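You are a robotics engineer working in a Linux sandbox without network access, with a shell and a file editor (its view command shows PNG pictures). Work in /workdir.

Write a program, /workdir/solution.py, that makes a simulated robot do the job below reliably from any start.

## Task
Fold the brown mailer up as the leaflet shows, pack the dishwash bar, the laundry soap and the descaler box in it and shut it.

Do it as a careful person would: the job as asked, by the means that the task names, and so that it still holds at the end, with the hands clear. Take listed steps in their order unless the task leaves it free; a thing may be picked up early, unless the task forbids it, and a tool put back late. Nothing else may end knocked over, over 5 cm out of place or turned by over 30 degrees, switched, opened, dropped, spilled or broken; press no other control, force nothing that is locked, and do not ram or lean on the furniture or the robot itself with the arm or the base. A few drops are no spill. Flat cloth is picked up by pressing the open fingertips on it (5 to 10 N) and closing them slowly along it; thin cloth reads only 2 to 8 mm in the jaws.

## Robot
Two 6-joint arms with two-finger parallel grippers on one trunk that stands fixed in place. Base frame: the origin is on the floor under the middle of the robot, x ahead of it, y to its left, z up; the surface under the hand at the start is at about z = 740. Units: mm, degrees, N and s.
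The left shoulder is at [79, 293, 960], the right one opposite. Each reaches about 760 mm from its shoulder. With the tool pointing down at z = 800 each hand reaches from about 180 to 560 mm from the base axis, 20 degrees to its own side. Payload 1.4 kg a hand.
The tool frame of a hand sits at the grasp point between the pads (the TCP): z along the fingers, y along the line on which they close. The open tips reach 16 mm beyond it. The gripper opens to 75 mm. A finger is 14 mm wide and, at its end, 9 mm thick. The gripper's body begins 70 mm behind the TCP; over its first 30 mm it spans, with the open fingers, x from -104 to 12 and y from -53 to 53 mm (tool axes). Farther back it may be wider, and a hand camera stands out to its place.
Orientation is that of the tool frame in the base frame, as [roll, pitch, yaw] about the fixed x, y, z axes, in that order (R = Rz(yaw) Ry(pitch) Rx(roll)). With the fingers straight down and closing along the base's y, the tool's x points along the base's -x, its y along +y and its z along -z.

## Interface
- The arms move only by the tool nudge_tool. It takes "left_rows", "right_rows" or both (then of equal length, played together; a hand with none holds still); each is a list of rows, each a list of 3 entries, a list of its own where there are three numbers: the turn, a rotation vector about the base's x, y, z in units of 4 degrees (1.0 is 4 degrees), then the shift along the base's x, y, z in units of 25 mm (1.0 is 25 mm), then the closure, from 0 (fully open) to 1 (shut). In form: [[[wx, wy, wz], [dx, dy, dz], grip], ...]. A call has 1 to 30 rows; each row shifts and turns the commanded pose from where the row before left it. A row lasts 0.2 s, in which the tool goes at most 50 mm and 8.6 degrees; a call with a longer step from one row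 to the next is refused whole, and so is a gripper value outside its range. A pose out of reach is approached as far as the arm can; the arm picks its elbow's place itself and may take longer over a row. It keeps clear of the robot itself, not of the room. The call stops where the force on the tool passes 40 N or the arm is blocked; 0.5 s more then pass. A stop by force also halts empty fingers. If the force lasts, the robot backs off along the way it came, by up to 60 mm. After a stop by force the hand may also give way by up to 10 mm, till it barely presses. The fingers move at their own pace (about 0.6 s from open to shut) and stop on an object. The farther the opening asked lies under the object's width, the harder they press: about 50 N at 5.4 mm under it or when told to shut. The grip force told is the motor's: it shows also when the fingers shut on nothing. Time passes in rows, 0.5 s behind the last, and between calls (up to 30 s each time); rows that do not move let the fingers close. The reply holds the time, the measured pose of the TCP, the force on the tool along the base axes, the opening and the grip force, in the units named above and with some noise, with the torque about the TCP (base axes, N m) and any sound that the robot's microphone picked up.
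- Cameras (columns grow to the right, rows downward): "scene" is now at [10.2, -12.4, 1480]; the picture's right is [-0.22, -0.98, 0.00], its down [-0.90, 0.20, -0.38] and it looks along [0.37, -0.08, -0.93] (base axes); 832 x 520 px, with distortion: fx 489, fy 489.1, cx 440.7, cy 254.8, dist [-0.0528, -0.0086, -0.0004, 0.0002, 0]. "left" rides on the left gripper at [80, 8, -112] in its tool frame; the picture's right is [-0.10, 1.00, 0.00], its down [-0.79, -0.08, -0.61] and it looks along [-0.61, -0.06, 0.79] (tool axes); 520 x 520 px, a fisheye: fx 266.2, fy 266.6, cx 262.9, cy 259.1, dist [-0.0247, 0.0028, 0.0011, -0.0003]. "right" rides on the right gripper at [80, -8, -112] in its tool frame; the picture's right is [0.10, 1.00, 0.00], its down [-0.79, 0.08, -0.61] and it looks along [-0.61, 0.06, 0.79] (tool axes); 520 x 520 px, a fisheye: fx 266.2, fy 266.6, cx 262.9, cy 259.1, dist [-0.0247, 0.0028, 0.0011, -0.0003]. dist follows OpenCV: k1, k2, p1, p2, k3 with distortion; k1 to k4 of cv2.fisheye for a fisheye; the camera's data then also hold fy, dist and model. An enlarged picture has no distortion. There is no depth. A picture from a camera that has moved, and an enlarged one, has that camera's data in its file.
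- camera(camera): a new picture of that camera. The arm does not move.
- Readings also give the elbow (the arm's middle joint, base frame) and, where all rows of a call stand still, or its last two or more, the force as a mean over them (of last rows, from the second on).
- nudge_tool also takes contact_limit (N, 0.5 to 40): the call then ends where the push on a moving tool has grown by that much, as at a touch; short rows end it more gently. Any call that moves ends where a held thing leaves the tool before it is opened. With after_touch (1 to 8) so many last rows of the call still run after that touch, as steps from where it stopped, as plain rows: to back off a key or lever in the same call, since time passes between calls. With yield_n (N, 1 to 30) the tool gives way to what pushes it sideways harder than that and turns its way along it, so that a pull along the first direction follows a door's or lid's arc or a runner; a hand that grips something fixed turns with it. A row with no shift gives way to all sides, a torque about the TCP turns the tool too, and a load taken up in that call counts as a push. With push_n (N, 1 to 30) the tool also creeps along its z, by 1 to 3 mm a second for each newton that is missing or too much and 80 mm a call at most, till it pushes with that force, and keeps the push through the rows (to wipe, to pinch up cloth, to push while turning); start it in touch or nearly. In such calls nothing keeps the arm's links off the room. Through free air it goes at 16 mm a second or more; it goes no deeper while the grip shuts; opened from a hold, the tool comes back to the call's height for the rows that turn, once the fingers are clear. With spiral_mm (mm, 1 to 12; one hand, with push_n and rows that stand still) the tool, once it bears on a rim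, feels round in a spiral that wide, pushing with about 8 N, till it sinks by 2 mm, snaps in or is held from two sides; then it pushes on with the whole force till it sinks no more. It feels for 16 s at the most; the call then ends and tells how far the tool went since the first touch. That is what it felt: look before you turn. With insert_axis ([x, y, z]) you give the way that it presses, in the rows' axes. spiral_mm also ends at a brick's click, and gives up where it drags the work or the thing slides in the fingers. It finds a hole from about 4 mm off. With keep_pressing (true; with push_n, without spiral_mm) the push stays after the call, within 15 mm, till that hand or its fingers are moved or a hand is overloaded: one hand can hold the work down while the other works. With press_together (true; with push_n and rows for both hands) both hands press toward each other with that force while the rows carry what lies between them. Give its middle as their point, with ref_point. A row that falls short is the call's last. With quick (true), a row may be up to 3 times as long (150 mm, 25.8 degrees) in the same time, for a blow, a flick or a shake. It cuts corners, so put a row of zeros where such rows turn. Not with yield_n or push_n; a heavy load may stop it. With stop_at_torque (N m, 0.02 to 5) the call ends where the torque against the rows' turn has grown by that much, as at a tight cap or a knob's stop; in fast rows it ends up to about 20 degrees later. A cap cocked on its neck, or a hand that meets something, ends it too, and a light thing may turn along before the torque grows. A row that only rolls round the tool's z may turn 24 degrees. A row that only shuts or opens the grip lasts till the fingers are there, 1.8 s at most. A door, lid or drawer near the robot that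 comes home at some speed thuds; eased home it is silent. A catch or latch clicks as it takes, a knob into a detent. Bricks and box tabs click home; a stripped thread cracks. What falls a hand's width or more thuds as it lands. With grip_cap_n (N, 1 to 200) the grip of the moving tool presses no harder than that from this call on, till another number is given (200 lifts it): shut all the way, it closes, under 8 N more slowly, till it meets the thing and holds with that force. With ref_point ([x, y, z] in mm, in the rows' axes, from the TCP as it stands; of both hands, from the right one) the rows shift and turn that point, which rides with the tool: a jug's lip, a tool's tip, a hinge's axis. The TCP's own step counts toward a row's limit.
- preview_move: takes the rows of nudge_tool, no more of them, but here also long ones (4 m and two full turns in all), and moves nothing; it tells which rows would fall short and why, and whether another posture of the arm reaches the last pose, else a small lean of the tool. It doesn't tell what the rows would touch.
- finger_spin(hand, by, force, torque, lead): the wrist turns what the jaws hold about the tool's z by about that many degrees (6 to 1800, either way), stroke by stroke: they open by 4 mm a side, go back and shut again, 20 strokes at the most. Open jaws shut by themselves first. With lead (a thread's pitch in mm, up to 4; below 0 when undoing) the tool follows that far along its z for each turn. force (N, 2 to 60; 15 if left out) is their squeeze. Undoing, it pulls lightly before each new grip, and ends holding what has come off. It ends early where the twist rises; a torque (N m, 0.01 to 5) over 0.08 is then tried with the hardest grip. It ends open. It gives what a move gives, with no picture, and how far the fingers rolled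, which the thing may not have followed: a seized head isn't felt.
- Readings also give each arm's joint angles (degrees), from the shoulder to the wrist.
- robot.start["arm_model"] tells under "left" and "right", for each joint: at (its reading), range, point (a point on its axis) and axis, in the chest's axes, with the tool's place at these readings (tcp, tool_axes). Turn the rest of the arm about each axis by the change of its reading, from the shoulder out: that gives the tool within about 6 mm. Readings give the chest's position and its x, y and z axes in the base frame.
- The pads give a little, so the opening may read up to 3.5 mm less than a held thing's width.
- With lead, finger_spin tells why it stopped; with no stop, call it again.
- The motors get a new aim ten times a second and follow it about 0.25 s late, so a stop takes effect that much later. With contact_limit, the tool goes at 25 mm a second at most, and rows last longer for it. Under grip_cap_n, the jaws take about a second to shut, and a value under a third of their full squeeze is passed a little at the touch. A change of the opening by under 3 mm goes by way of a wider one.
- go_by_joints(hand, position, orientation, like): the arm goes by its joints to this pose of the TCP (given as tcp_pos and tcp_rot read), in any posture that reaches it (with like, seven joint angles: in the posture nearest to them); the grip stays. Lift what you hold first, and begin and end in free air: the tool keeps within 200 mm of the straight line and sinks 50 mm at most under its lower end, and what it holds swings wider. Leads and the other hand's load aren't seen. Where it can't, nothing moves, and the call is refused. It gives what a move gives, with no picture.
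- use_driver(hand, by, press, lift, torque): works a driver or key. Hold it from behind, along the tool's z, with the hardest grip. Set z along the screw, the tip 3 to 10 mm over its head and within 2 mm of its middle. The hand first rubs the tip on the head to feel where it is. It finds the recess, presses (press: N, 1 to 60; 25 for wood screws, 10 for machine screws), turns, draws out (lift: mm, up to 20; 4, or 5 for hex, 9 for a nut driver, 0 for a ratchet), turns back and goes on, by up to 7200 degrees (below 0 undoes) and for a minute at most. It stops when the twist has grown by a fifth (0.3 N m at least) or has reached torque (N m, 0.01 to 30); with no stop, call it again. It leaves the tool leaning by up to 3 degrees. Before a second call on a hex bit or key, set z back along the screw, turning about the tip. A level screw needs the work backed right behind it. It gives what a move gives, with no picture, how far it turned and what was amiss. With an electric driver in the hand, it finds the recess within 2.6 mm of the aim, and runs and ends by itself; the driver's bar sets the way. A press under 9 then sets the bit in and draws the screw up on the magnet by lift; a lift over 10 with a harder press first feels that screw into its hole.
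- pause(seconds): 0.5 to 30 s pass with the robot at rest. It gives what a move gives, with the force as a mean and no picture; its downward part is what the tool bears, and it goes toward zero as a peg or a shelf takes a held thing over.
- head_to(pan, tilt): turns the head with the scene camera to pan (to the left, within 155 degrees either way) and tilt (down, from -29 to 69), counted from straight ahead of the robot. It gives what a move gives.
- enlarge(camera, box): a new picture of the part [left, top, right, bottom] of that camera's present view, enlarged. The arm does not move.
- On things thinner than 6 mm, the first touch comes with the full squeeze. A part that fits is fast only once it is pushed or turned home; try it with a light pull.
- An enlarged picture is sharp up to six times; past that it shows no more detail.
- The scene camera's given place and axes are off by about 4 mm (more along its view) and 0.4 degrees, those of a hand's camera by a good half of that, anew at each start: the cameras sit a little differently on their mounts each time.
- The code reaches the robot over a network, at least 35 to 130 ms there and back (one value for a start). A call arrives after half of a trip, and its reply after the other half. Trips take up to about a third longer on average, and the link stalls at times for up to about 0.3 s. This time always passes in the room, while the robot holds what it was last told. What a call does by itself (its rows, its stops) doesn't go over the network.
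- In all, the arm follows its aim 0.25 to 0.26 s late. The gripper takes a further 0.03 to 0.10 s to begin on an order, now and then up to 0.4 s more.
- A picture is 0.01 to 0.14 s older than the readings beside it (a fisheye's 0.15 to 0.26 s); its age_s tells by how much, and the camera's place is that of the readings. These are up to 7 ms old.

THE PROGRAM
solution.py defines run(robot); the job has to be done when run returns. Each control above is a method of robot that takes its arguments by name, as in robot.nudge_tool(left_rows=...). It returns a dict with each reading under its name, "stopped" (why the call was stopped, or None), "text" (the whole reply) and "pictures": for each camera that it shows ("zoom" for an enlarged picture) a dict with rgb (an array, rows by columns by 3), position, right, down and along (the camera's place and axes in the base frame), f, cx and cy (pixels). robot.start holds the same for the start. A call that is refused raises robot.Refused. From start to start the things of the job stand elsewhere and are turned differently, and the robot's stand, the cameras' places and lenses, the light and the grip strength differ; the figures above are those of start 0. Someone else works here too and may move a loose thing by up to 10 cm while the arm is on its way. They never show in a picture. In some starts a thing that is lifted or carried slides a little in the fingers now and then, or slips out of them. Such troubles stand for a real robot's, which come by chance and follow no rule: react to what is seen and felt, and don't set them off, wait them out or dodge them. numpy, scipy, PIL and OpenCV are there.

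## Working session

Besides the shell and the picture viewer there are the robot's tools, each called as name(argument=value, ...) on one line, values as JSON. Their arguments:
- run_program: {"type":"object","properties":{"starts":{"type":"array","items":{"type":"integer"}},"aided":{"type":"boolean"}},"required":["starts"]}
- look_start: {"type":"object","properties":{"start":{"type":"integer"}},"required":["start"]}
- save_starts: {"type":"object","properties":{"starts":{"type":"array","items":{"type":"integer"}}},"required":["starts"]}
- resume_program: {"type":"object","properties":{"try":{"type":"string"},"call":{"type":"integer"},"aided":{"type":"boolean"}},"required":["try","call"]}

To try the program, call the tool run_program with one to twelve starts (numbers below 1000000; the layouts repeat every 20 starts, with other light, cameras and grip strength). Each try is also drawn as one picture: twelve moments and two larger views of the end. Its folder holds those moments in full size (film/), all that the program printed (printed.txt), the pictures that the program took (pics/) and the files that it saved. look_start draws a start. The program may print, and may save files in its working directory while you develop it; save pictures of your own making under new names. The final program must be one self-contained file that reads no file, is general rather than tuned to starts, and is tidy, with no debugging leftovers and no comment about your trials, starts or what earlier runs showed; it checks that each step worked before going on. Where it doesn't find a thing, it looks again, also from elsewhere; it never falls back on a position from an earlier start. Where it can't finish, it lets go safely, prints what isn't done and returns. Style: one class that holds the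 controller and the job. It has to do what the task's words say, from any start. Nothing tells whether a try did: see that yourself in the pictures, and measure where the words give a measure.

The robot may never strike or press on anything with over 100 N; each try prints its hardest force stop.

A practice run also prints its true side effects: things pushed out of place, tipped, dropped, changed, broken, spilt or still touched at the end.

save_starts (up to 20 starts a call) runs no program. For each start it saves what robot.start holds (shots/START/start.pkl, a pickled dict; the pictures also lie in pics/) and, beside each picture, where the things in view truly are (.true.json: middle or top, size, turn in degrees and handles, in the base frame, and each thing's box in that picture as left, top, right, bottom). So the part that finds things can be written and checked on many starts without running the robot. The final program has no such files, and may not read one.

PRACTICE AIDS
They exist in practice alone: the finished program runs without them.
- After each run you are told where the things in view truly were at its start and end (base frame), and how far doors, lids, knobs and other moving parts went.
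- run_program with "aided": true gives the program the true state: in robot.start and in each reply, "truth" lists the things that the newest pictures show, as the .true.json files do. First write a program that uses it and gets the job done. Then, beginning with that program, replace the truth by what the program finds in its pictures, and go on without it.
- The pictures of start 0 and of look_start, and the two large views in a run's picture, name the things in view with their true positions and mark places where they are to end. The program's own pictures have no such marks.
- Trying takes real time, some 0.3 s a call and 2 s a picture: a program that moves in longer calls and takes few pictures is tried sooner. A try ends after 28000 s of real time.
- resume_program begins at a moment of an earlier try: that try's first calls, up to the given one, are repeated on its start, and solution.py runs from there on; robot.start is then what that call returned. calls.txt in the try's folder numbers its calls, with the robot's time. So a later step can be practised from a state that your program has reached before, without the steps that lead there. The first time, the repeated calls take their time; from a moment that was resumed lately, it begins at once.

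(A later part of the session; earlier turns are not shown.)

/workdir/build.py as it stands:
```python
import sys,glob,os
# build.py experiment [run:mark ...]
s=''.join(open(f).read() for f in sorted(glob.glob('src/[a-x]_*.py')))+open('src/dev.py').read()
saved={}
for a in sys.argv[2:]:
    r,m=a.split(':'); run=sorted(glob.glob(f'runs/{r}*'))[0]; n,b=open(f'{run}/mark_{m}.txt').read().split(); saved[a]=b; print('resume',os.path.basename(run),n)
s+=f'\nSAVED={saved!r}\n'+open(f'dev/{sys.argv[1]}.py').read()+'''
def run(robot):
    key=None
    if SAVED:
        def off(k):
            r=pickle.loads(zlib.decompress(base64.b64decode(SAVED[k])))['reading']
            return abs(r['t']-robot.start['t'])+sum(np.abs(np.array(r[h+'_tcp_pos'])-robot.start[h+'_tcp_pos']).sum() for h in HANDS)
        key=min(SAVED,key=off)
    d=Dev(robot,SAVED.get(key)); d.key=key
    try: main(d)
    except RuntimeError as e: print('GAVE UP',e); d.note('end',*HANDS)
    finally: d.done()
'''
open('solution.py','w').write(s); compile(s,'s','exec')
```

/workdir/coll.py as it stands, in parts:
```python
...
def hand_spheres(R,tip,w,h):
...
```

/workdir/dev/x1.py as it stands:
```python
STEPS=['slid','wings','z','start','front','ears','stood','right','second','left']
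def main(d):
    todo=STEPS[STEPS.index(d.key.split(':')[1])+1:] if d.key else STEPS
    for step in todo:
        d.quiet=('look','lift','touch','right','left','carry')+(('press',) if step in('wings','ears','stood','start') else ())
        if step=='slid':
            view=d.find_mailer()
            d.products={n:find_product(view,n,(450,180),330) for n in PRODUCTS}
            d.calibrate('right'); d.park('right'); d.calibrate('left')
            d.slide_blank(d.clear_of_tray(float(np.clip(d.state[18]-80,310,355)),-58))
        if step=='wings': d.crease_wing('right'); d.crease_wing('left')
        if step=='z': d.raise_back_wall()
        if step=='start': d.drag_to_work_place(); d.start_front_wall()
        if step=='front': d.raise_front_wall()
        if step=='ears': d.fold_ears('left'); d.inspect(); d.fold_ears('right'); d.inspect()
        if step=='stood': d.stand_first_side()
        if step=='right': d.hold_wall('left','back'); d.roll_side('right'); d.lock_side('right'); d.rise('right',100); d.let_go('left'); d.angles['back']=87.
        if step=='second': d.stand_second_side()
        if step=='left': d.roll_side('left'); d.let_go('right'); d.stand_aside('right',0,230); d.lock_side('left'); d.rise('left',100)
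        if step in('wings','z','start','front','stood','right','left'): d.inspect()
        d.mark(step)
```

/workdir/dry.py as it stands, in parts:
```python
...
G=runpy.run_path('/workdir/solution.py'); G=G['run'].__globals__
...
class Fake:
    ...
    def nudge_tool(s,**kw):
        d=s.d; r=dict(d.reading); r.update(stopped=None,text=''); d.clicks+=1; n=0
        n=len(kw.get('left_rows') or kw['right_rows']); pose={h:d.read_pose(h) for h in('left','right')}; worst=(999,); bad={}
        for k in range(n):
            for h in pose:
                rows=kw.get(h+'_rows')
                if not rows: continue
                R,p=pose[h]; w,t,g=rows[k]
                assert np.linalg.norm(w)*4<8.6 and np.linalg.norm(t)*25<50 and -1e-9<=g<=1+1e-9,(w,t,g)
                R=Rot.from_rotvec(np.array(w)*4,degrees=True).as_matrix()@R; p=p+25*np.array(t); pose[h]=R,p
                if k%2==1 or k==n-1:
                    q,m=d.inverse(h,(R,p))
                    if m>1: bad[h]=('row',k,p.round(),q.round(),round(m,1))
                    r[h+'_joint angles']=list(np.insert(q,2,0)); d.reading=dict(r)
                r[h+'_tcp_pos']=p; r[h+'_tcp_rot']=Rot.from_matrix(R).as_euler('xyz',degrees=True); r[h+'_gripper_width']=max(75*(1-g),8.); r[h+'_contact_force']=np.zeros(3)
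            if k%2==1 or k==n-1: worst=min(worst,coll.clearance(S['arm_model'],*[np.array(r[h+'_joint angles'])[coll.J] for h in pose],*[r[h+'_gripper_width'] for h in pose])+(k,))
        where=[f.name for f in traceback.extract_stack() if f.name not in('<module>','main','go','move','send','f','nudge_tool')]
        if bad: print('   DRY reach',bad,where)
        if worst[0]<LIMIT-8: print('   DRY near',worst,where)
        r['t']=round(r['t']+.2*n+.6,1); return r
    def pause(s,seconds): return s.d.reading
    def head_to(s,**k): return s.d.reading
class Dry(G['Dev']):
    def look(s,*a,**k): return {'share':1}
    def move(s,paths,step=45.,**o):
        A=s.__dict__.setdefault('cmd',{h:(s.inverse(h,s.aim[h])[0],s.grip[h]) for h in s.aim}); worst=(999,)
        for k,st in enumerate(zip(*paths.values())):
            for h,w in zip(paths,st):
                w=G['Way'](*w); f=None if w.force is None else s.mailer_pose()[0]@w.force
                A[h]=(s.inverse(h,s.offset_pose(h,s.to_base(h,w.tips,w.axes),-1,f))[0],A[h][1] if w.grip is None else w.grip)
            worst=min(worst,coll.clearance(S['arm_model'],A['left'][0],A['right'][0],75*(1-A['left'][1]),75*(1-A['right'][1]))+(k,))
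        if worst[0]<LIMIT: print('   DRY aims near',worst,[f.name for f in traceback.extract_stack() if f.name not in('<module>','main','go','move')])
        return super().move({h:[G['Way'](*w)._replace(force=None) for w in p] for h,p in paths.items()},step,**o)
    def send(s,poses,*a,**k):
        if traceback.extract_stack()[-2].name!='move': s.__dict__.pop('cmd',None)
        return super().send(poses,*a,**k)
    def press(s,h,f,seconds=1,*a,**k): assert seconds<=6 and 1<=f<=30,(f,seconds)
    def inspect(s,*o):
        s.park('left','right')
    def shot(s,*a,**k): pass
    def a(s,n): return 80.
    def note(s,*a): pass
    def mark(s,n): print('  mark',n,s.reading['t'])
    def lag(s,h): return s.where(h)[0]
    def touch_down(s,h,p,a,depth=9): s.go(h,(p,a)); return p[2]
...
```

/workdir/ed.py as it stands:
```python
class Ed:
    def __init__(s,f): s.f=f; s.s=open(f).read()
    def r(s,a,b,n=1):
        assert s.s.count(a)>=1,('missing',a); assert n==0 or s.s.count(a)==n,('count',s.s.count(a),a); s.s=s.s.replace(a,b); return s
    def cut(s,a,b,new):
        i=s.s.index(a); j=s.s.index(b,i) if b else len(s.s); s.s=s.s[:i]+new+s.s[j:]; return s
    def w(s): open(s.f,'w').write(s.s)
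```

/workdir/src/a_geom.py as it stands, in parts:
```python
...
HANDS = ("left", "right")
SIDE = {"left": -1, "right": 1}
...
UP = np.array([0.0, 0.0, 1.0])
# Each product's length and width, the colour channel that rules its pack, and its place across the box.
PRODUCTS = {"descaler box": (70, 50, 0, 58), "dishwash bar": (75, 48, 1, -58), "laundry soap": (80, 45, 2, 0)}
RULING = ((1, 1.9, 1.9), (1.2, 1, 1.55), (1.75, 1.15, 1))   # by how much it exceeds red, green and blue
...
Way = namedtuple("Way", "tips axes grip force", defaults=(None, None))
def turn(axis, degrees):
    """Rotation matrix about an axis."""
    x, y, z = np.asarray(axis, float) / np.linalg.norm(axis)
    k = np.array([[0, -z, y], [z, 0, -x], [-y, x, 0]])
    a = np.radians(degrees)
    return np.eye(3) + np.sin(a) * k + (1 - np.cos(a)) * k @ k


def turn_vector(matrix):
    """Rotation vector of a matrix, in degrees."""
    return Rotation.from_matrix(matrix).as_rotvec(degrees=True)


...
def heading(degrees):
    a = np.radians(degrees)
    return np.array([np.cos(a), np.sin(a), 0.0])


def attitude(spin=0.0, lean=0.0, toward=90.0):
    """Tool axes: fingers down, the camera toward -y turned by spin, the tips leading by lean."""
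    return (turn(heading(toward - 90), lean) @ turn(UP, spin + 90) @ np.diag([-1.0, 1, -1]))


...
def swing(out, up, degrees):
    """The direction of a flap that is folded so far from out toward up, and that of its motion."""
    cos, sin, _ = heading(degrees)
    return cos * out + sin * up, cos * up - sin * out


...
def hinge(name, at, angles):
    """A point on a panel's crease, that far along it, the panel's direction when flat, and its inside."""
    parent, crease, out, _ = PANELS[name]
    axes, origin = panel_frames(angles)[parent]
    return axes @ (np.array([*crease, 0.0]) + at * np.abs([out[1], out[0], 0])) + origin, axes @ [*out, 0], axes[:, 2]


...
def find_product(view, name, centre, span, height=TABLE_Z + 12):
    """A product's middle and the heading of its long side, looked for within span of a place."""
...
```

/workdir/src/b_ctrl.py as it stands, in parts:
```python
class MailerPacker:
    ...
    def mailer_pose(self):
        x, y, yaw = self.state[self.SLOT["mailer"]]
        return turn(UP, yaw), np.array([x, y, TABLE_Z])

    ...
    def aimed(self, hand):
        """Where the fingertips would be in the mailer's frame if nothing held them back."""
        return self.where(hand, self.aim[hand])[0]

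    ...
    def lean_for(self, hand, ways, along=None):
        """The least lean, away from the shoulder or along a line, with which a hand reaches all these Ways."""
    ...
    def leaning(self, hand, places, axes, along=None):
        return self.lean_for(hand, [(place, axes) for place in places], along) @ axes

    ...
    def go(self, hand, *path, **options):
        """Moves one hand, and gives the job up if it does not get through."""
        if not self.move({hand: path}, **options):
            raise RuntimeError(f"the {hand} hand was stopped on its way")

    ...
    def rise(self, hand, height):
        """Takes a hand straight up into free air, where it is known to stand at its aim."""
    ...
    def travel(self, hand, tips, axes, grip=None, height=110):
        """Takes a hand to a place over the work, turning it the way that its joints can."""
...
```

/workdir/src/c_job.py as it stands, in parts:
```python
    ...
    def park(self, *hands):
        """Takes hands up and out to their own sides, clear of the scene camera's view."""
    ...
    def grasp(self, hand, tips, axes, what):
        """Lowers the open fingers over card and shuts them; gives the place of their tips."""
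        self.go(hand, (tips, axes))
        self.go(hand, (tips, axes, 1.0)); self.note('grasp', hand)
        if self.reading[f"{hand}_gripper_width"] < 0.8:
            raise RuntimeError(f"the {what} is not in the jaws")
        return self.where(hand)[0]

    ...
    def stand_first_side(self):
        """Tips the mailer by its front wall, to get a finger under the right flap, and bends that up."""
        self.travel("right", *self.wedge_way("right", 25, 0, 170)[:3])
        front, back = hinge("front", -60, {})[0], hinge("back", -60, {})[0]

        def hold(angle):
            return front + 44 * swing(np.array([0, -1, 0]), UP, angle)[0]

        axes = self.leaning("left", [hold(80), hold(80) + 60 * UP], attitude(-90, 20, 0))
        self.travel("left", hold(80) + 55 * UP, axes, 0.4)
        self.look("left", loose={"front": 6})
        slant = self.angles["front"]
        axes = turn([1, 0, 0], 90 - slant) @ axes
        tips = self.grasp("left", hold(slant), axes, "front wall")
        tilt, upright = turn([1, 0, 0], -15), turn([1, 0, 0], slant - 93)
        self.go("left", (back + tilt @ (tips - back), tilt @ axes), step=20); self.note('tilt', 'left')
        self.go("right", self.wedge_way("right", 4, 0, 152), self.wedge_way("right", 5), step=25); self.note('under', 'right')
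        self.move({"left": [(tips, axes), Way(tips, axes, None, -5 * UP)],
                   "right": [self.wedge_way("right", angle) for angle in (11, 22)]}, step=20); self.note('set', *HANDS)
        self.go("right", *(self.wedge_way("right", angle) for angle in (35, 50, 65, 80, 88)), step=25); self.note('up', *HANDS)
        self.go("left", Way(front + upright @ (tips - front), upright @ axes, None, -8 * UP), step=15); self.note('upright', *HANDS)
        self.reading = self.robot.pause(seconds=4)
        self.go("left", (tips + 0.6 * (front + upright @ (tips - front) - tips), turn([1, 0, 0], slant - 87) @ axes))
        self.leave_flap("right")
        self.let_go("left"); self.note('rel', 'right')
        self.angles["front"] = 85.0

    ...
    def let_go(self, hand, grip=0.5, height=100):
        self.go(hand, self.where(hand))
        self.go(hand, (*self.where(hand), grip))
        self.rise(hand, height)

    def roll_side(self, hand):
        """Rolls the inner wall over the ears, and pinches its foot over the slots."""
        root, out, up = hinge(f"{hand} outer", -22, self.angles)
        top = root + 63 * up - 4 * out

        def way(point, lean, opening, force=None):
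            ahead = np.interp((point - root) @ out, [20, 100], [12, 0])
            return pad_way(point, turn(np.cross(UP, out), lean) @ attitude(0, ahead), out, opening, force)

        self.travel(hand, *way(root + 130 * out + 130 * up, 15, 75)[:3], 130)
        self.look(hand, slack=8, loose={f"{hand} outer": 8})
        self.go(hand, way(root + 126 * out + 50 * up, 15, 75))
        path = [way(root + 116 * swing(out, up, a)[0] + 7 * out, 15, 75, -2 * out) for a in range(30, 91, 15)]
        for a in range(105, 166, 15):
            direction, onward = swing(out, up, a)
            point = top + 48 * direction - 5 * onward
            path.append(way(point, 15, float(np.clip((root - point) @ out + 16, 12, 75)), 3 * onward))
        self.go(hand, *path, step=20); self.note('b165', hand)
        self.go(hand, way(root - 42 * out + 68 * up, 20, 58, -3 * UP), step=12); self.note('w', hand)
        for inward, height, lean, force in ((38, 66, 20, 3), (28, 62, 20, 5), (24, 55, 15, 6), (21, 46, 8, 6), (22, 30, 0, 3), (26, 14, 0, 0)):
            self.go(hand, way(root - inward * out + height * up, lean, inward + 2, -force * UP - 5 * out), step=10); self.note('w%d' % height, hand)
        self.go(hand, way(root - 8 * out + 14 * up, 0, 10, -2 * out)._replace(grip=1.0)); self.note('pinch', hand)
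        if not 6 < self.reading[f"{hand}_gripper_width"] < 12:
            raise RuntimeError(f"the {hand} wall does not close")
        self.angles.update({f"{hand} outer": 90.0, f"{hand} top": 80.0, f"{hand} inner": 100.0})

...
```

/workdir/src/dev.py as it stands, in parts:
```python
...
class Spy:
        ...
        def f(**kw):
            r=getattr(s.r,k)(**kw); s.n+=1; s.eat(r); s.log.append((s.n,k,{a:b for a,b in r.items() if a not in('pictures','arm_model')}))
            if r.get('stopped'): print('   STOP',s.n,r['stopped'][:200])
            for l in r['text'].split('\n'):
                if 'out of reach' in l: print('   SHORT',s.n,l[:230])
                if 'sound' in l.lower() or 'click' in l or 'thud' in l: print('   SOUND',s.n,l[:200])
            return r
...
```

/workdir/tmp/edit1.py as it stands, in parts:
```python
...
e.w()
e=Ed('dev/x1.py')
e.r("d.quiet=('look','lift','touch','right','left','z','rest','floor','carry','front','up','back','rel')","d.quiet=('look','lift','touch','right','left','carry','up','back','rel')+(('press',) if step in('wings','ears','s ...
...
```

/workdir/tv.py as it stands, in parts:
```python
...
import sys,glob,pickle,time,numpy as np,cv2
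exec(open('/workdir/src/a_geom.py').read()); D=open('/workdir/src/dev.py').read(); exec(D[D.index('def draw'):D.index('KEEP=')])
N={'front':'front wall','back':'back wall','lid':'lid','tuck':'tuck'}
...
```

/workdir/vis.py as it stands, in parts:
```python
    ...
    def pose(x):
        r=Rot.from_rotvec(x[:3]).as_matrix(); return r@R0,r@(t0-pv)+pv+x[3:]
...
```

resume_program(try="092_start14", call=217, aided=true)

```text
start 14: the program ran to its end; ended at 386 s after 16 calls; force stops 0; side effects: parcel front is still touched; picture: runs/104_start14/film.png
truly, at the start (base frame, mm): brown mailer middle [324.0, -141.0, 741.0], turned -85.0 degrees; dishwash bar middle [511.0, 231.0, 752.0], turned 101.0 degrees; brown mailer inside top [328.0, -141.0, 743.0], turned -85.0 degrees; laundry soap middle [428.0, 210.0, 752.0], turned 104.0 degrees; descaler box middle [346.0, 190.0, 752.0], turned 107.0 degrees; brown mailer left outer wall middle [312.0, -2.0, 741.0], turned to 0.0 degrees (shut 90.0, open 0.0); brown mailer back wall middle [422.0, -132.0, 741.0], turned to -0.0 degrees (shut 90.0, open 0.0); brown mailer front wall middle [227.0, -150.0, 741.0], turned to 0.0 degrees (shut 90.0, open 0.0); brown mailer left wall top middle [309.0, 33.0, 741.0], turned to 0.0 degrees (shut 90.0, open 0.0); brown mailer left back ear middle [409.0, 2.0, 741.0], turned to 0.0 degrees (shut 90.0, open 0.0); brown mailer left front ear middle [216.0, -15.0, 741.0], turned to -0.0 degrees (shut 90.0, open 0.0); bath cleaner card middle [246.0, 574.0, 778.0], turned -90.0 degrees; shelf divider middle [310.0, 397.0, 775.0], turned 0.0 degrees; brown mailer left inner wall middle [306.0, 67.0, 741.0], turned to 0.0 degrees (shut 90.0,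 open 0.0); shelf divider middle [360.0, 397.0, 775.0], turned 0.0 degrees; brown mailer right outer wall middle [336.0, -280.0, 741.0], turned to 0.0 degrees (shut 90.0, open 0.0)
truly, at the end (base frame, mm): brown mailer middle [376.0, -163.0, 766.0], turned -103.0 degrees; dishwash bar middle [511.0, 231.0, 752.0], turned 101.0 degrees; brown mailer inside top [380.0, -164.0, 766.0], turned -103.0 degrees; laundry soap middle [428.0, 210.0, 752.0], turned 104.0 degrees; descaler box middle [346.0, 190.0, 752.0], turned 107.0 degrees; brown mailer left front ear middle [374.0, -55.0, 816.0], turned to 89.0 degrees (shut 90.0, open 0.0); brown mailer front wall middle [321.0, -150.0, 822.0], turned to 78.3 degrees (shut 90.0, open 0.0); brown mailer right inner wall middle [362.0, -341.0, 835.0], turned to 1.3 degrees (shut 90.0, open 0.0); brown mailer left outer wall middle [408.0, -27.0, 767.0], turned to 0.5 degrees (shut 90.0, open 0.0); brown mailer left back ear middle [453.0, -72.0, 784.0], turned to 85.8 degrees (shut 90.0, open 0.0); brown mailer right wall top middle [358.0, -317.0, 811.0], turned to 1.2 degrees (shut 90.0, open 0.0); brown mailer left wall top middle [417.0, 7.0, 767.0], turned to 0.1 degrees (shut 90.0, open 0.0); brown mailer right outer wall middle [354.0, -292.0, 788.0], turned to 47.1 degrees (shut 90.0, open 0.0); brown mailer right front ear middle [325.0, -259.0, 815.0], turned to 91.5 degrees (shut 90.0, open 0.0); brown mailer back wall middle [453.0, -182.0, 768.0], turned to 77.5 degrees (shut 90.0, open 0.0); brown mailer left inner wall middle [425.0, 40.0, 768.0], turned to 0.0 degrees (shut 90.0, open 0.0)
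truly, parts that move: brown mailer left outer wall turns from 90 (shut) to 0 (open) degrees: 0 at the start, 0 to 0.6 on the way, 0.5 at the end; brown mailer back wall turns from 90 (shut) to 0 (open) degrees: -0 at the start, -0 to 90.8 on the way, 77.5 at the end; brown mailer front wall turns from 90 (shut) to 0 (open) degrees: 0 at the start, 0 to 91.9 on the way, 78.3 at the end; brown mailer left wall top turns from 90 (shut) to 0 (open) degrees: 0 at the start, 0 to 0.1 on the way, 0.1 at the end; brown mailer left back ear turns from 90 (shut) to 0 (open) degrees: 0 at the start, -14.3 to 154.7 on the way, 85.8 at the end; brown mailer left front ear turns from 90 (shut) to 0 (open) degrees: -0 at the start, -6.6 to 151.6 on the way, 89 at the end; brown mailer left inner wall turns from 90 (shut) to 0 (open) degrees: 0 at the start, 0 to 0 on the way, 0 at the end; brown mailer right outer wall turns from 90 (shut) to 0 (open) degrees: 0 at the start, 0 to 90.4 on the way, 47.1 at the end
222 grasp l:-60,-74,46 lag0,1,1 F-1,0,-1 w2.2 rfe=92 rbe=92 fw=79 lfe=89 lbe=86 bw=71 M=(367,-152,-104,0)
223 tilt l:-60,-57,82 lag0,1,1 F-2,-3,0 w2.2 fw=78 M=(371,-154,-104,16)
224 under r:236,-24,7 lag8,2,-3 F3,1,-2 w0.0 row=2 fw=79 M=(372,-149,-104,15)
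   SHORT 225 right hand out of reach, approached as far as the arm can: row 1 (row 1: the arm would meet the robot's body; short by 4.0 mm and 0.0 degrees)
225 set l:-63,-63,69 lag2,17,28 F-1,0,1 w2.2 r:235,-24,7 lag0,0,0 F2,1,0 w0.0 riw=2 rwt=2 row=4 fw=81 M=(371,-148,-104,9)
226 up l:-67,-68,68 lag-2,12,27 F0,0,0 w2.2 r:112,-24,116 lag-2,1,2 F2,2,0 w0.0 riw=6 rwt=7 row=84 rbe=91 fw=84 bw=70 M=(368,-141,-104,7)
227 upright l:-65,-52,71 lag1,14,30 F-3,-5,-1 w2.2 r:112,-24,116 lag-2,1,2 F2,2,0 w0.0 riw=4 rwt=5 row=88 fw=92 M=(371,-148,-104,11)
   SHORT 233 left hand out of reach, approached as far as the arm can: row 1 (row 1: joint 4 at its end (1 is at the shoulder); short by 14.0 mm and 3.0 degrees)
GAVE UP the left hand was stopped on its way
233 end l:-53,-33,108 lag0,0,0 F0,0,0 w18.3 r:252,-29,132 lag0,0,0 F1,-1,-1 w0.0 riw=1 rwt=1 row=47 fw=78 bw=78 M=(376,-163,-103,22)
```

```bash
cd /workdir; cat > tmp/e.py <<'E'
from ed import Ed
e=Ed('src/c_job.py')
e.r('attitude(0, np.interp(angle, [20, 60], [38, 25]), 90 + 90 * SIDE[hand])','attitude(-20 * SIDE[hand], np.interp(angle, [20, 60], [35, 25]), 90 + 90 * SIDE[hand])')
e.r('''self.move({"left": [(tips''','''self.go_both({"left": [(tips''').r('''self.move({"right": [(tips''','''self.go_both({"right": [(tips''')
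e.r('''
                   "right": [self.wedge''','''
                      "right": [self.wedge''').r('''
                   "left": [self.wedge''','''
                      "left": [self.wedge''')
e.w()
Ed('src/b_ctrl.py').r('''    def follow(self''','''    def go_both(self, paths, **options):
        if not self.move(paths, **options):
            raise RuntimeError("the hands were stopped on their way")

    def follow(self''').w()
Ed('dry.py').r('''        where=[f.name''','''        for h in pose:
            R,p=pose[h]; c=min(np.hypot(max(q[0][0]-171,0),max(q[0][2]-828,0))-q[1] for q in coll.hand_spheres(R,p+16*R[:,2],r[h+'_gripper_width'],h))
            if c<18 and kw.get(h+'_rows'): bad[h+' plate']=round(c)
        where=[f.name''').w()
E
PYTHONPATH=. python3 tmp/e.py; python3 build.py x1 092_start14:ears && python3 dry.py 30
```

```text
resume 092_start14 217
dry 092_start14:ears
  mark stood 386.1
  mark right 423.5
  mark second 442.1
  mark left 473.7
```

resume_program(try="092_start14", call=217, aided=true)

```text
start 14: the program ran to its end; ended at 514 s after 101 calls; force stops 0; side effects: none; picture: runs/105_start14/film.png
truly, at the start (base frame, mm): brown mailer middle [324.0, -141.0, 741.0], turned -85.0 degrees; dishwash bar middle [511.0, 231.0, 752.0], turned 101.0 degrees; brown mailer inside top [328.0, -141.0, 743.0], turned -85.0 degrees; laundry soap middle [428.0, 210.0, 752.0], turned 104.0 degrees; descaler box middle [346.0, 190.0, 752.0], turned 107.0 degrees; brown mailer left outer wall middle [312.0, -2.0, 741.0], turned to 0.0 degrees (shut 90.0, open 0.0); brown mailer back wall middle [422.0, -132.0, 741.0], turned to -0.0 degrees (shut 90.0, open 0.0); brown mailer front wall middle [227.0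, -150.0, 741.0], turned to 0.0 degrees (shut 90.0, open 0.0); brown mailer left wall top middle [309.0, 33.0, 741.0], turned to 0.0 degrees (shut 90.0, open 0.0); brown mailer left back ear middle [409.0, 2.0, 741.0], turned to 0.0 degrees (shut 90.0, open 0.0); brown mailer left front ear middle [216.0, -15.0, 741.0], turned to -0.0 degrees (shut 90.0, open 0.0); bath cleaner card middle [246.0, 574.0, 778.0], turned -90.0 degrees; shelf divider middle [310.0, 397.0, 775.0], turned 0.0 degrees; brown mailer left inner wall middle [306.0, 67.0, 741.0], turned to 0.0 degrees (shut 90.0, open 0.0); shelf divider middle [360.0, 397.0, 775.0], turned 0.0 degrees; brown mailer right outer wall middle [336.0, -280.0, 741.0], turned to 0.0 degrees (shut 90.0, open 0.0)
truly, at the end (base frame, mm): brown mailer middle [344.0, -73.0, 741.0], turned -114.0 degrees; dishwash bar middle [511.0, 231.0, 752.0], turned 101.0 degrees; brown mailer inside top [348.0, -74.0, 743.0], turned -114.0 degrees; laundry soap middle [428.0, 210.0, 752.0], turned 104.0 degrees; descaler box middle [346.0, 190.0, 752.0], turned 107.0 degrees; bath cleaner card middle [246.0, 574.0, 778.0], turned -90.0 degrees; shelf divider middle [310.0, 397.0, 775.0], turned 0.0 degrees; shelf divider middle [360.0, 397.0, 775.0], turned 0.0 degrees; shelf divider middle [410.0, 397.0, 775.0], turned 0.0 degrees; floor wash card middle [246.0, 686.0, 778.0], turned -90.0 degrees; divider holder middle [410.0, 397.0, 750.0], turned -90.0 degrees; shelf divider middle [460.0, 397.0, 775.0], turned 0.0 degrees; brown mailer right lid wing middle [417.0, -210.0, 847.0], turned to 89.8 degrees (shut 90.0, open 0.0); shelf divider middle [510.0, 397.0, 775.0], turned 0.0 degrees; card holder middle [245.0, 742.0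, 750.0], turned -90.0 degrees; brown mailer right wall top middle [302.0, -169.0, 805.0], turned to 82.7 degrees (shut 90.0, open 0.0)
truly, parts that move: brown mailer left outer wall turns from 90 (shut) to 0 (open) degrees: 0 at the start, 0 to 90.4 on the way, 89.6 at the end; brown mailer back wall turns from 90 (shut) to 0 (open) degrees: -0 at the start, -0 to 92 on the way, 91.1 at the end; brown mailer front wall turns from 90 (shut) to 0 (open) degrees: 0 at the start, 0 to 92 on the way, 85.9 at the end; brown mailer left wall top turns from 90 (shut) to 0 (open) degrees: 0 at the start, 0 to 98.8 on the way, 92.6 at the end; brown mailer left back ear turns from 90 (shut) to 0 (open) degrees: 0 at the start, 0 to 93.3 on the way, 89.6 at the end; brown mailer left front ear turns from 90 (shut) to 0 (open) degrees: -0 at the start, -0 to 90.8 on the way, 89.6 at the end; brown mailer left inner wall turns from 90 (shut) to 0 (open) degrees: 0 at the start, 0 to 111.1 on the way, 86.8 at the end; brown mailer right outer wall turns from 90 (shut) to 0 (open) degrees: 0 at the start, 0 to 90.4 on the way, 89.6 at the end

262 wrung r:100,-25,49 lag4,-6,2 F10,-1,9 w14.7 riw=108 rwt=72 lbe=93 M=(374,-147,-106,1)
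265 shut r:99,-20,53 lag2,0,-1 F-1,-2,-1 w9.8 riw=107 rwt=73 lbe=92 low=1 M=(373,-147,-106,0)
   SOUND 266 heard: click, click
266 wrung r:100,-22,51 lag4,-4,4 F6,0,10 w13.4 riw=97 rwt=83 lbe=93
  inspect 276 seen/true {'right front ear': (84, 90)}
MARK right 276 t 449.6 riw=96 rwt=83 rfe=90 row=90 rbe=90 rlw=90 fw=85 lfe=89 lbe=92 low=1 bw=91 llw=95 l=-73 M=(373,-147,-106,0)
281 grasp r:105,-21,32 lag0,-1,0 F0,1,1 w8.7 riw=97 M=(374,-146,-106,0)
282 carried r:109,-21,33 lag1,-1,0 F2,0,4 w8.7 M=(346,-68,-112,9)
284 under l:-224,-26,31 lag-4,-1,-5 F-2,-4,0 w0.1 low=3 lwt=2 liw=1 M=(345,-68,-112,9)
285 set l:-210,-26,53 lag-2,0,-5 F-2,3,-2 w0.1 r:105,-22,32 lag-2,0,2 F2,0,8 w8.7 rwt=84 low=27 lwt=8 liw=8 M=(346,-67,-112,1)
286 up l:-117,-26,109 lag-3,-1,-5 F-2,0,-1 w0.1 r:105,-22,32 lag-2,0,2 F1,1,8 w8.7 low=82 lwt=7 liw=6
MARK second 289 t 474.5 riw=97 rwt=84 rfe=90 row=90 rbe=90 rlw=90 fw=85 lfe=89 lbe=92 low=44 lwt=1 bw=91 liw=1 llw=95 l=-73 M=(346,-67,-112,0)
293 b165 l:-92,-21,76 lag-1,3,4 F0,0,2 w64.9 lfe=91 low=90 lwt=61 liw=13
294 w l:-93,-20,63 lag3,4,6 F1,0,2 w57.9 lfe=90 low=86 lwt=79 liw=12
295 w66 l:-86,-21,63 lag-8,2,0 F-3,1,1 w40.2 lfe=91 low=90 lwt=83 liw=9
296 w62 l:-89,-22,62 lag-4,3,2 F-1,1,4 w30.9 lwt=89 liw=10 M=(345,-68,-112,0)
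297 w55 l:-90,-22,59 lag-3,2,6 F-5,-4,10 w26.5 lfe=90 lwt=93 liw=17
   STOP 298 stopped in row 2 (left hand): the held thing left the tool; the commanded pose is now the measured one
   STOP 299 stopped in row 2 (left hand): the held thing left the tool; the commanded pose is now the measured one
300 w46 l:-91,-21,48 lag-5,2,2 F-3,-1,7 w22.6 fw=86 lwt=99 liw=45
301 w30 l:-90,-21,33 lag-8,-1,1 F-3,-2,4 w23.2 lbe=91 liw=60 M=(345,-69,-112,0)
302 w14 l:-88,-20,18 lag-8,-2,0 F-2,-1,4 w28.1 lwt=98 liw=62
303 pinch l:-100,-19,17 lag-1,1,1 F3,6,8 w8.4 lbe=90 lwt=70 liw=110 M=(345,-68,-112,0)
309 up l:-101,-21,51 lag-1,-2,-2 F0,-1,-1 w12.2 rwt=83 liw=109 M=(345,-67,-112,0)
311 shut l:-101,-21,51 lag0,-2,-2 F0,0,0 w8.0 lwt=69 liw=111 M=(345,-68,-112,0)
   SOUND 312 heard: click, click
312 wrung l:-88,-19,49 lag10,0,3 F-4,-3,13 w13.9 lwt=94 liw=86 M=(343,-82,-111,0)
  inspect 318 seen/true {'left front ear': (84, 90), 'right front ear': (84, 90), 'left top': (84, 93), 'left inner': (100, 87)}
MARK left 318 t 513.2 riw=97 rwt=83 rfe=90 row=90 rbe=90 rlw=90 fw=86 lfe=90 lbe=90 low=90 lwt=93 bw=91 liw=87 llw=95 l=-73 M=(344,-73,-114,0)
```

```bash
cd /workdir; cat > src/d_pack.py <<'E'

    # Packing

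    def local(self, place):
        """A point of the base frame in the mailer's frame."""
        axes, origin = self.mailer_pose()
        return axes.T @ (place - origin)

    def seek_product(self, name):
        """Looks for a product with the scene camera, from several sides if need be."""
        self.park(*HANDS)
        for pan, tilt in ((-8, 60), (25, 56), (-35, 56), (5, 66)):
            self.reading = self.robot.head_to(pan=pan, tilt=tilt)
            found = find_product(self.view_of("scene"), name, (450, 50), 420)
            if found:
                self.products[name] = found
                break
        self.reading = self.robot.head_to(pan=-8, tilt=60)
        if not found:
            raise RuntimeError(f"the {name} is not found")

    def product_hold(self, name):
        """The tips' place for taking a product, the tool's axes, and the lean that its reach calls for."""
        place, angle = self.products[name]
        tips = self.local(place) * [1, 1, 0] + 7.5 * UP
        holds = []
        for spin in angle - self.state[20] + np.array([-90, 90]):
            for lean in (18, 28, 38):
                axes = attitude(spin, lean, spin + 90)
                try:
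                    extra = self.lean_for("left", [(tips, axes), (tips + 60 * UP, axes)], heading(spin))
                except RuntimeError:
                    continue
                toward_shelf = place[1] > 230 and (self.mailer_pose()[0] @ axes[:, 0])[1] > 0.5
                holds.append((np.linalg.norm(turn_vector(extra)) + lean / 4 + 6 * toward_shelf, extra @ axes, lean))
        if not holds:
            raise RuntimeError(f"the {name} is out of reach")
        return (tips, *min(holds, key=lambda hold: hold[0])[1:])

    def take_product(self, name):
        """Picks a product up across its width; gives the tool's lean along it."""
        self.frame = {}
        for _ in range(4):
            tips, axes, lean = self.product_hold(name)
            self.travel("left", tips + 60 * UP, axes, 0.1, 130 if np.linalg.norm(self.where("left")[0] - tips) > 130 else 60)
            before = self.products[name][0]
            found = find_product(self.view_of("left"), name, before, 150); self.note('seen %s' % (found,), 'left')
            if found is None:
                self.seek_product(name)
                continue
            self.products[name] = found
            if np.linalg.norm(found[0] - before) > 20:
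                continue
            tips, axes, lean = self.product_hold(name)
            self.go("left", (tips + 25 * UP, axes), (tips, axes), step=25)
            self.go("left", (tips, axes, 1.0), grip_cap_n=30); self.note('took', 'left')
            self.go("left", (tips + 40 * UP, axes), step=20)
            if abs(self.reading["left_gripper_width"] - PRODUCTS[name][1]) < 6:
                return lean
            self.go("left", (tips + 5 * UP, axes), (tips + 5 * UP, axes, 0.1), (tips + 60 * UP, axes))
        raise RuntimeError(f"the {name} could not be taken")

    def pack(self, name):
        """Lays a product in the box, the hand leaning away from the nearer side wall."""
        _, width, _, x = PRODUCTS[name]
        axes = turn([0, 1, 0], -x / 6) @ attitude(0, self.take_product(name))
        spot = np.array([x, -3, 7.5 + abs(x) / 16])
        self.travel("left", spot + 95 * UP, axes, None, 110)
        self.look("left", slack=8); self.note('over', 'left')
        if abs(self.reading["left_gripper_width"] - width) > 6:
            raise RuntimeError(f"the {name} has slipped out of the jaws")
        aside = np.array([-12 * (abs(x) < 20), 0, 0])
        self.follow("left", [Way(spot + aside + 62 * UP, axes)], near=2.5)
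        self.go("left", (self.aimed("left") - 62 * UP, axes), (self.aimed("left") - 62 * UP - aside, axes), step=18); self.note('down', 'left')
        self.go("left", (*self.where("left"), 1 - (width + 5) / 75), grip_cap_n=200)
        self.rise("left", 110)
        axes, origin = self.mailer_pose()
        found = find_product(self.view_of("left"), name, axes @ spot + origin, 70); print(name, found and (self.local(found[0]), found[1] - self.state[20]))

    # Shutting

    def hold_front_wall(self, x):
        """Grasps the front wall with the left hand; gives the tips' place and the tool's axes."""
        def place(angle):
            return hinge("front", x, {})[0] + 44 * swing(np.array([0, -1, 0]), UP, angle)[0]

        axes = self.leaning("left", [place(80), place(80) + 60 * UP], attitude(-90, 20, 0))
        self.travel("left", place(80) + 55 * UP, axes, 0.4)
        self.look("left", loose={"front": 6})
        axes = turn([1, 0, 0], 90 - self.angles["front"]) @ axes
        return self.grasp("left", place(self.angles["front"]), axes, "front wall"), axes

    def raise_lid(self):
        """Swings the lid up and forward with a finger under its right edge."""
        self.go("left", Way(*self.hold_front_wall(-30), None, -8 * UP))
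        axes = attitude(0, 50, 180)

        def way(angle, x=76, force=2.0):
            root, out, up = hinge("lid", x, self.angles)
            direction, onward = swing(out, up, angle)
            return Way(root + 95 * direction - 9 * onward, axes, 1.0, force * onward)

        first = self.angles["lid"] - 20
        self.travel("right", way(first, 150).tips + 60 * UP, axes, 1.0, 150)
        self.look("right", loose={"lid": 8})
        self.go("right", way(first, 150, 0), way(first, 76, 0), step=25); self.note('under', 'right')
        for a in np.linspace(first, 32, 9)[1:]:
            self.go("right", way(a), step=25); self.note('lid %d' % a, 'right')
        self.reading = self.robot.pause(seconds=5)
        self.go("right", *(way(a, 76, 0) for a in (10, -10, -30, -50)), way(-50, 150, 0), step=25); self.note('rest', 'right')
        self.let_go("left")
        self.angles["lid"] = -10.0
E
cat > tmp/e.py <<'E'
from ed import Ed
Ed('src/c_job.py').cut('''        front, back = hinge("front", -60, {})[0]''','''        tilt, upright = turn(''','''        front, back = hinge("front", -60, {})[0], hinge("back", -60, {})[0]
        tips, axes = self.hold_front_wall(-60)
        slant = self.angles["front"]
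''').r('''grip=1.0)); self.note('pinch', hand)''','''grip=1.0)); self.note('pinch', hand)''').w()
Ed('src/a_geom.py').r('(70, 50, 0, 58), "dishwash bar": (75, 48, 1, -58), "laundry soap": (80, 45, 2, 0)}','(70, 50, 0, 56), "laundry soap": (80, 45, 2, 4), "dishwash bar": (75, 48, 1, -56)}').w()
Ed('dev/x1.py').r("'second','left']","'second','left','packed','lid']").r("        if step in('wings','z'","""        if step=='packed':
            for n in PRODUCTS: d.pack(n)
        if step=='lid': d.raise_lid()
        if step in('wings','z'""").r("'right','left')): d.ins","'right','left','lid'): d.ins",0) if 0 else None
e=Ed('dev/x1.py').r("'second','left']","'second','left','packed','lid']").r("        if step in('wings','z'","""        if step=='packed':
            for n in PRODUCTS: d.pack(n)
        if step=='lid': d.raise_lid()
        if step in('lid','wings','z'""").w()
Ed('dry.py').r("class Dry(G['Dev']):","""G['find_product']=lambda v,n,c,s:Dry.me.products[n]
class Dry(G['Dev']):
    def view_of(s,*a): Dry.me=s
    def take_product(s,n): Dry.w=G['PRODUCTS'][n][1]; return super().take_product(n)
    def hold_front_wall(s,*a): Dry.w=8.; return super().hold_front_wall(*a)
    w=8.""").r("max(75*(1-g),8.)","max(75*(1-g),Dry.w)").w()
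E
PYTHONPATH=. python3 tmp/e.py; python3 build.py x1 105_start14:left && python3 dry.py 30
```

```text
resume 105_start14 318
dry 105_start14:left
descaler box (array([-242.7, -103.5,   12. ]), np.float64(222.11467998396824))
laundry soap (array([-296.3,  -35.1,   12. ]), np.float64(218.25394885909031))
dishwash bar (array([-349.9,   32.3,   12. ]), np.float64(214.98966472517918))
  mark packed 558.4
  mark lid 587.2
```

resume_program(try="105_start14", call=318, aided=true)

```text
start 14: the program ran to its end; ended at 520 s after 3 calls; force stops 1, the hardest at 45 N; side effects: parcel tray is still touched; parcel descaler is still touched; picture: runs/106_start14/film.png
truly, at the start (base frame, mm): brown mailer middle [324.0, -141.0, 741.0], turned -85.0 degrees; dishwash bar middle [511.0, 231.0, 752.0], turned 101.0 degrees; brown mailer inside top [328.0, -141.0, 743.0], turned -85.0 degrees; laundry soap middle [428.0, 210.0, 752.0], turned 104.0 degrees; descaler box middle [346.0, 190.0, 752.0], turned 107.0 degrees; brown mailer left outer wall middle [312.0, -2.0, 741.0], turned to 0.0 degrees (shut 90.0, open 0.0); brown mailer back wall middle [422.0, -132.0, 741.0], turned to -0.0 degrees (shut 90.0, open 0.0); brown mailer front wall middle [227.0, -150.0, 741.0], turned to 0.0 degrees (shut 90.0, open 0.0); brown mailer left wall top middle [309.0, 33.0, 741.0], turned to 0.0 degrees (shut 90.0, open 0.0); brown mailer left back ear middle [409.0, 2.0, 741.0], turned to 0.0 degrees (shut 90.0, open 0.0); brown mailer left front ear middle [216.0, -15.0, 741.0], turned to -0.0 degrees (shut 90.0, open 0.0); bath cleaner card middle [246.0, 574.0, 778.0], turned -90.0 degrees; shelf divider middle [310.0, 397.0, 775.0], turned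 0.0 degrees; brown mailer left inner wall middle [306.0, 67.0, 741.0], turned to 0.0 degrees (shut 90.0, open 0.0); shelf divider middle [360.0, 397.0, 775.0], turned 0.0 degrees; brown mailer right outer wall middle [336.0, -280.0, 741.0], turned to 0.0 degrees (shut 90.0, open 0.0)
truly, at the end (base frame, mm): brown mailer middle [389.0, 5.0, 750.0], turned -112.0 degrees; dishwash bar middle [509.0, 231.0, 752.0], turned 102.0 degrees; brown mailer inside top [393.0, 3.0, 752.0], turned -112.0 degrees; laundry soap middle [431.0, 226.0, 752.0], turned 104.0 degrees; descaler box middle [363.0, 194.0, 769.0], turned 108.0 degrees; picking tray middle [426.0, 208.0, 745.0], turned 105.0 degrees; brown mailer left front ear middle [394.0, 116.0, 791.0], turned to 88.4 degrees (shut 90.0, open 0.0); brown mailer left outer wall middle [443.0, 134.0, 758.0], turned to 2.4 degrees (shut 90.0, open 0.0); brown mailer left wall top middle [456.0, 166.0, 761.0], turned to 0.2 degrees (shut 90.0, open 0.0); brown mailer left inner wall middle [469.0, 198.0, 764.0], turned to 0.0 degrees (shut 90.0, open 0.0); brown mailer front wall middle [326.0, 29.0, 786.0], turned to 83.3 degrees (shut 90.0, open 0.0); brown mailer left back ear middle [476.0, 80.0, 790.0], turned to 90.9 degrees (shut 90.0, open 0.0); shelf divider middle [360.0, 397.0, 775.0], turned 0.0 degrees; shelf divider middle [310.0, 397.0, 775.0], turned 0.0 degrees; shelf divider middle [410.0, 397.0, 775.0], turned 0.0 degrees; divider holder middle [410.0, 397.0, 750.0], turned -90.0 degrees
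truly, parts that move: brown mailer left outer wall turns from 90 (shut) to 0 (open) degrees: 0 at the start, -1.1 to 5.6 on the way, 2.4 at the end; brown mailer back wall turns from 90 (shut) to 0 (open) degrees: -0 at the start, -0 to 92 on the way, 70.1 at the end; brown mailer front wall turns from 90 (shut) to 0 (open) degrees: 0 at the start, 0 to 92 on the way, 83.3 at the end; brown mailer left wall top turns from 90 (shut) to 0 (open) degrees: 0 at the start, -1.1 to 1.4 on the way, 0.2 at the end; brown mailer left back ear turns from 90 (shut) to 0 (open) degrees: 0 at the start, 0 to 94.7 on the way, 90.9 at the end; brown mailer left front ear turns from 90 (shut) to 0 (open) degrees: -0 at the start, -0 to 89 on the way, 88.4 at the end; brown mailer left inner wall turns from 90 (shut) to 0 (open) degrees: 0 at the start, -1 to 1.3 on the way, 0 at the end; brown mailer right outer wall turns from 90 (shut) to 0 (open) degrees: 0 at the start, 0 to 90.4 on the way, 14.7 at the end
320 seen (array([344.8, 187.9, 752. ]), 107.35402488708496) l:-235,-111,46 lag8,-8,-21 F0,-1,1 w66.9 riw=67 lfe=88 low=3 lwt=0 liw=0 fw=83 lbe=91 M=(389,5,-112,4)
   STOP 321 stopped in row 4 (left hand): the force on the tool passed its limit at 45 N (the readings are from after the stop); the commanded pose is now the measured one
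GAVE UP the left hand was stopped on its way
321 end l:-235,-108,4 lag0,0,0 F-1,2,4 w66.8 r:394,92,237 lag0,0,0 F0,-2,-1 w37.1 low=2
```

```bash
cd /workdir; ls runs/106_start14 | head -20; sed -n '216,220p' runs/105_start14/calls.txt | cut -c1-200; echo; diff <(cut -c1-150 runs/105_start14/calls.txt) <(cut -c1-150 runs/106_start14/calls.txt) | head -12; grep -v "^ *$" runs/105_start14/printed.txt | head -42 | cut -c1-190
```

```text
calls.txt
film
film.png
log.pkl
pics
printed.txt
solution.py
216 358.2 s camera
217 357.8 s enlarge
218 360.0 s nudge_tool
219 363.9 s nudge_tool
220 364.0 s camera

229,230c229,230
< 229 380.4 s nudge_tool
< 230 382.9 s nudge_tool
---
> 229 380.3 s nudge_tool
> 230 382.8 s nudge_tool
232,253c232,253
< 232 384.8 s nudge_tool
< 233 386.2 s nudge_tool
< 234 387.2 s nudge_tool
< 235 388.4 s nudge_tool
< 236 389.2 s nudge_tool
222 grasp l:-60,-73,46 lag0,2,1 F-1,-1,0 w2.3 rfe=92 rbe=92 fw=79 lfe=89 lbe=86 bw=70 M=(368,-153,-104,0)
223 tilt l:-60,-56,82 lag0,1,1 F-1,-1,0 w2.3 fw=78 bw=71 M=(372,-154,-104,16)
224 under r:233,-25,7 lag4,1,-3 F3,-1,0 w0.0 riw=1 rwt=1 row=3 rbe=91 fw=79 bw=70 M=(373,-148,-104,15)
225 set l:-62,-74,45 lag3,5,4 F-2,0,3 w2.3 r:219,-25,43 lag2,1,-1 F2,1,-1 w0.0 riw=8 rwt=9 row=21 bw=66 M=(370,-149,-103,0)
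226 up l:-62,-75,45 lag3,5,4 F-1,1,2 w2.3 r:116,-24,113 lag2,1,-1 F1,1,0 w0.0 riw=6 rwt=7 row=84
227 upright l:-63,-63,45 lag2,2,4 F-3,-4,2 w2.3 r:116,-24,113 lag2,1,-1 F1,1,1 w0.0 rwt=6 fw=92 M=(372,-149,-104,0)
234 rel r:259,-26,129 lag0,0,-1 F1,0,-1 w0.0 riw=1 rwt=1 row=46 fw=85 M=(371,-150,-104,0)
MARK stood 239 t 393.1 riw=1 rwt=1 rfe=92 row=46 rbe=91 rlw=90 fw=85 lfe=89 lbe=86 bw=66 M=(371,-150,-104,0)
243 grasp l:-107,47,54 lag1,2,3 F-1,-2,0 w1.9 lbe=90 llw=95 l=-73 M=(372,-149,-104,0)
244 held l:-105,23,37 lag18,30,27 F0,0,17 w1.9 lbe=91 bw=92 M=(373,-149,-104,0)
248 b165 r:91,-22,73 lag0,1,1 F3,-1,3 w65.0 riw=13 rwt=63 row=90
249 w r:92,-22,60 lag-5,2,2 F0,0,4 w58.3 riw=12 rwt=80 row=87
250 w66 r:89,-22,60 lag9,-1,-4 F7,1,6 w40.6 riw=27 rwt=73 row=88
   STOP 251 stopped in row 1 (right hand): the held thing left the tool; the commanded pose is now the measured one
252 w62 r:92,-24,59 lag5,-1,-2 F4,2,4 w29.8 riw=34 rwt=75 rfe=91 row=89 bw=91 M=(373,-148,-105,0)
253 w55 r:93,-24,55 lag5,-2,0 F6,-1,12 w26.1 riw=47
   STOP 254 stopped in row 2 (right hand): the held thing left the tool; the commanded pose is now the measured one
255 w46 r:94,-24,46 lag7,-3,-1 F5,-2,8 w23.2 riw=68 rwt=79 rfe=89 row=88 lbe=92 M=(374,-148,-105,0)
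256 w30 r:92,-23,32 lag10,-5,0 F3,0,6 w23.9 riw=81 rwt=77 rbe=90
257 w14 r:89,-21,17 lag9,-4,0 F4,-1,4 w28.5 riw=84 rwt=76 row=89
258 pinch r:100,-20,16 lag1,0,0 F-7,-2,7 w8.7 riw=110 rwt=70 rfe=90 row=90 M=(374,-147,-105,0)
259 up r:98,-21,51 lag-2,-1,-2 F-1,2,-4 w11.9 riw=107 rwt=67 lbe=93 low=2 M=(375,-148,-105,2)
261 shut r:100,-19,51 lag0,1,-2 F-3,3,-1 w8.3 riw=112 rwt=68 lbe=92 M=(375,-149,-105,1)
262 wrung r:100,-25,49 lag4,-6,2 F10,-1,9 w14.7 riw=108 rwt=72 lbe=93 M=(374,-147,-106,1)
265 shut r:99,-20,53 lag2,0,-1 F-1,-2,-1 w9.8 riw=107 rwt=73 lbe=92 low=1 M=(373,-147,-106,0)
   SOUND 266 heard: click, click
266 wrung r:100,-22,51 lag4,-4,4 F6,0,10 w13.4 riw=97 rwt=83 lbe=93
  inspect 276 seen/true {'right front ear': (84, 90)}
MARK right 276 t 449.6 riw=96 rwt=83 rfe=90 row=90 rbe=90 rlw=90 fw=85 lfe=89 lbe=92 low=1 bw=91 llw=95 l=-73 M=(373,-147,-106,0)
281 grasp r:105,-21,32 lag0,-1,0 F0,1,1 w8.7 riw=97 M=(374,-146,-106,0)
282 carried r:109,-21,33 lag1,-1,0 F2,0,4 w8.7 M=(346,-68,-112,9)
284 under l:-224,-26,31 lag-4,-1,-5 F-2,-4,0 w0.1 low=3 lwt=2 liw=1 M=(345,-68,-112,9)
285 set l:-210,-26,53 lag-2,0,-5 F-2,3,-2 w0.1 r:105,-22,32 lag-2,0,2 F2,0,8 w8.7 rwt=84 low=27 lwt=8 liw=8 M=(346,-67,-112,1)
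286 up l:-117,-26,109 lag-3,-1,-5 F-2,0,-1 w0.1 r:105,-22,32 lag-2,0,2 F1,1,8 w8.7 low=82 lwt=7 liw=6
MARK second 289 t 474.5 riw=97 rwt=84 rfe=90 row=90 rbe=90 rlw=90 fw=85 lfe=89 lbe=92 low=44 lwt=1 bw=91 liw=1 llw=95 l=-73 M=(346,-67,-112,0)
293 b165 l:-92,-21,76 lag-1,3,4 F0,0,2 w64.9 lfe=91 low=90 lwt=61 liw=13
294 w l:-93,-20,63 lag3,4,6 F1,0,2 w57.9 lfe=90 low=86 lwt=79 liw=12
295 w66 l:-86,-21,63 lag-8,2,0 F-3,1,1 w40.2 lfe=91 low=90 lwt=83 liw=9
296 w62 l:-89,-22,62 lag-4,3,2 F-1,1,4 w30.9 lwt=89 liw=10 M=(345,-68,-112,0)
297 w55 l:-90,-22,59 lag-3,2,6 F-5,-4,10 w26.5 lfe=90 lwt=93 liw=17
   STOP 298 stopped in row 2 (left hand): the held thing left the tool; the commanded pose is now the measured one
   STOP 299 stopped in row 2 (left hand): the held thing left the tool; the commanded pose is now the measured one
```

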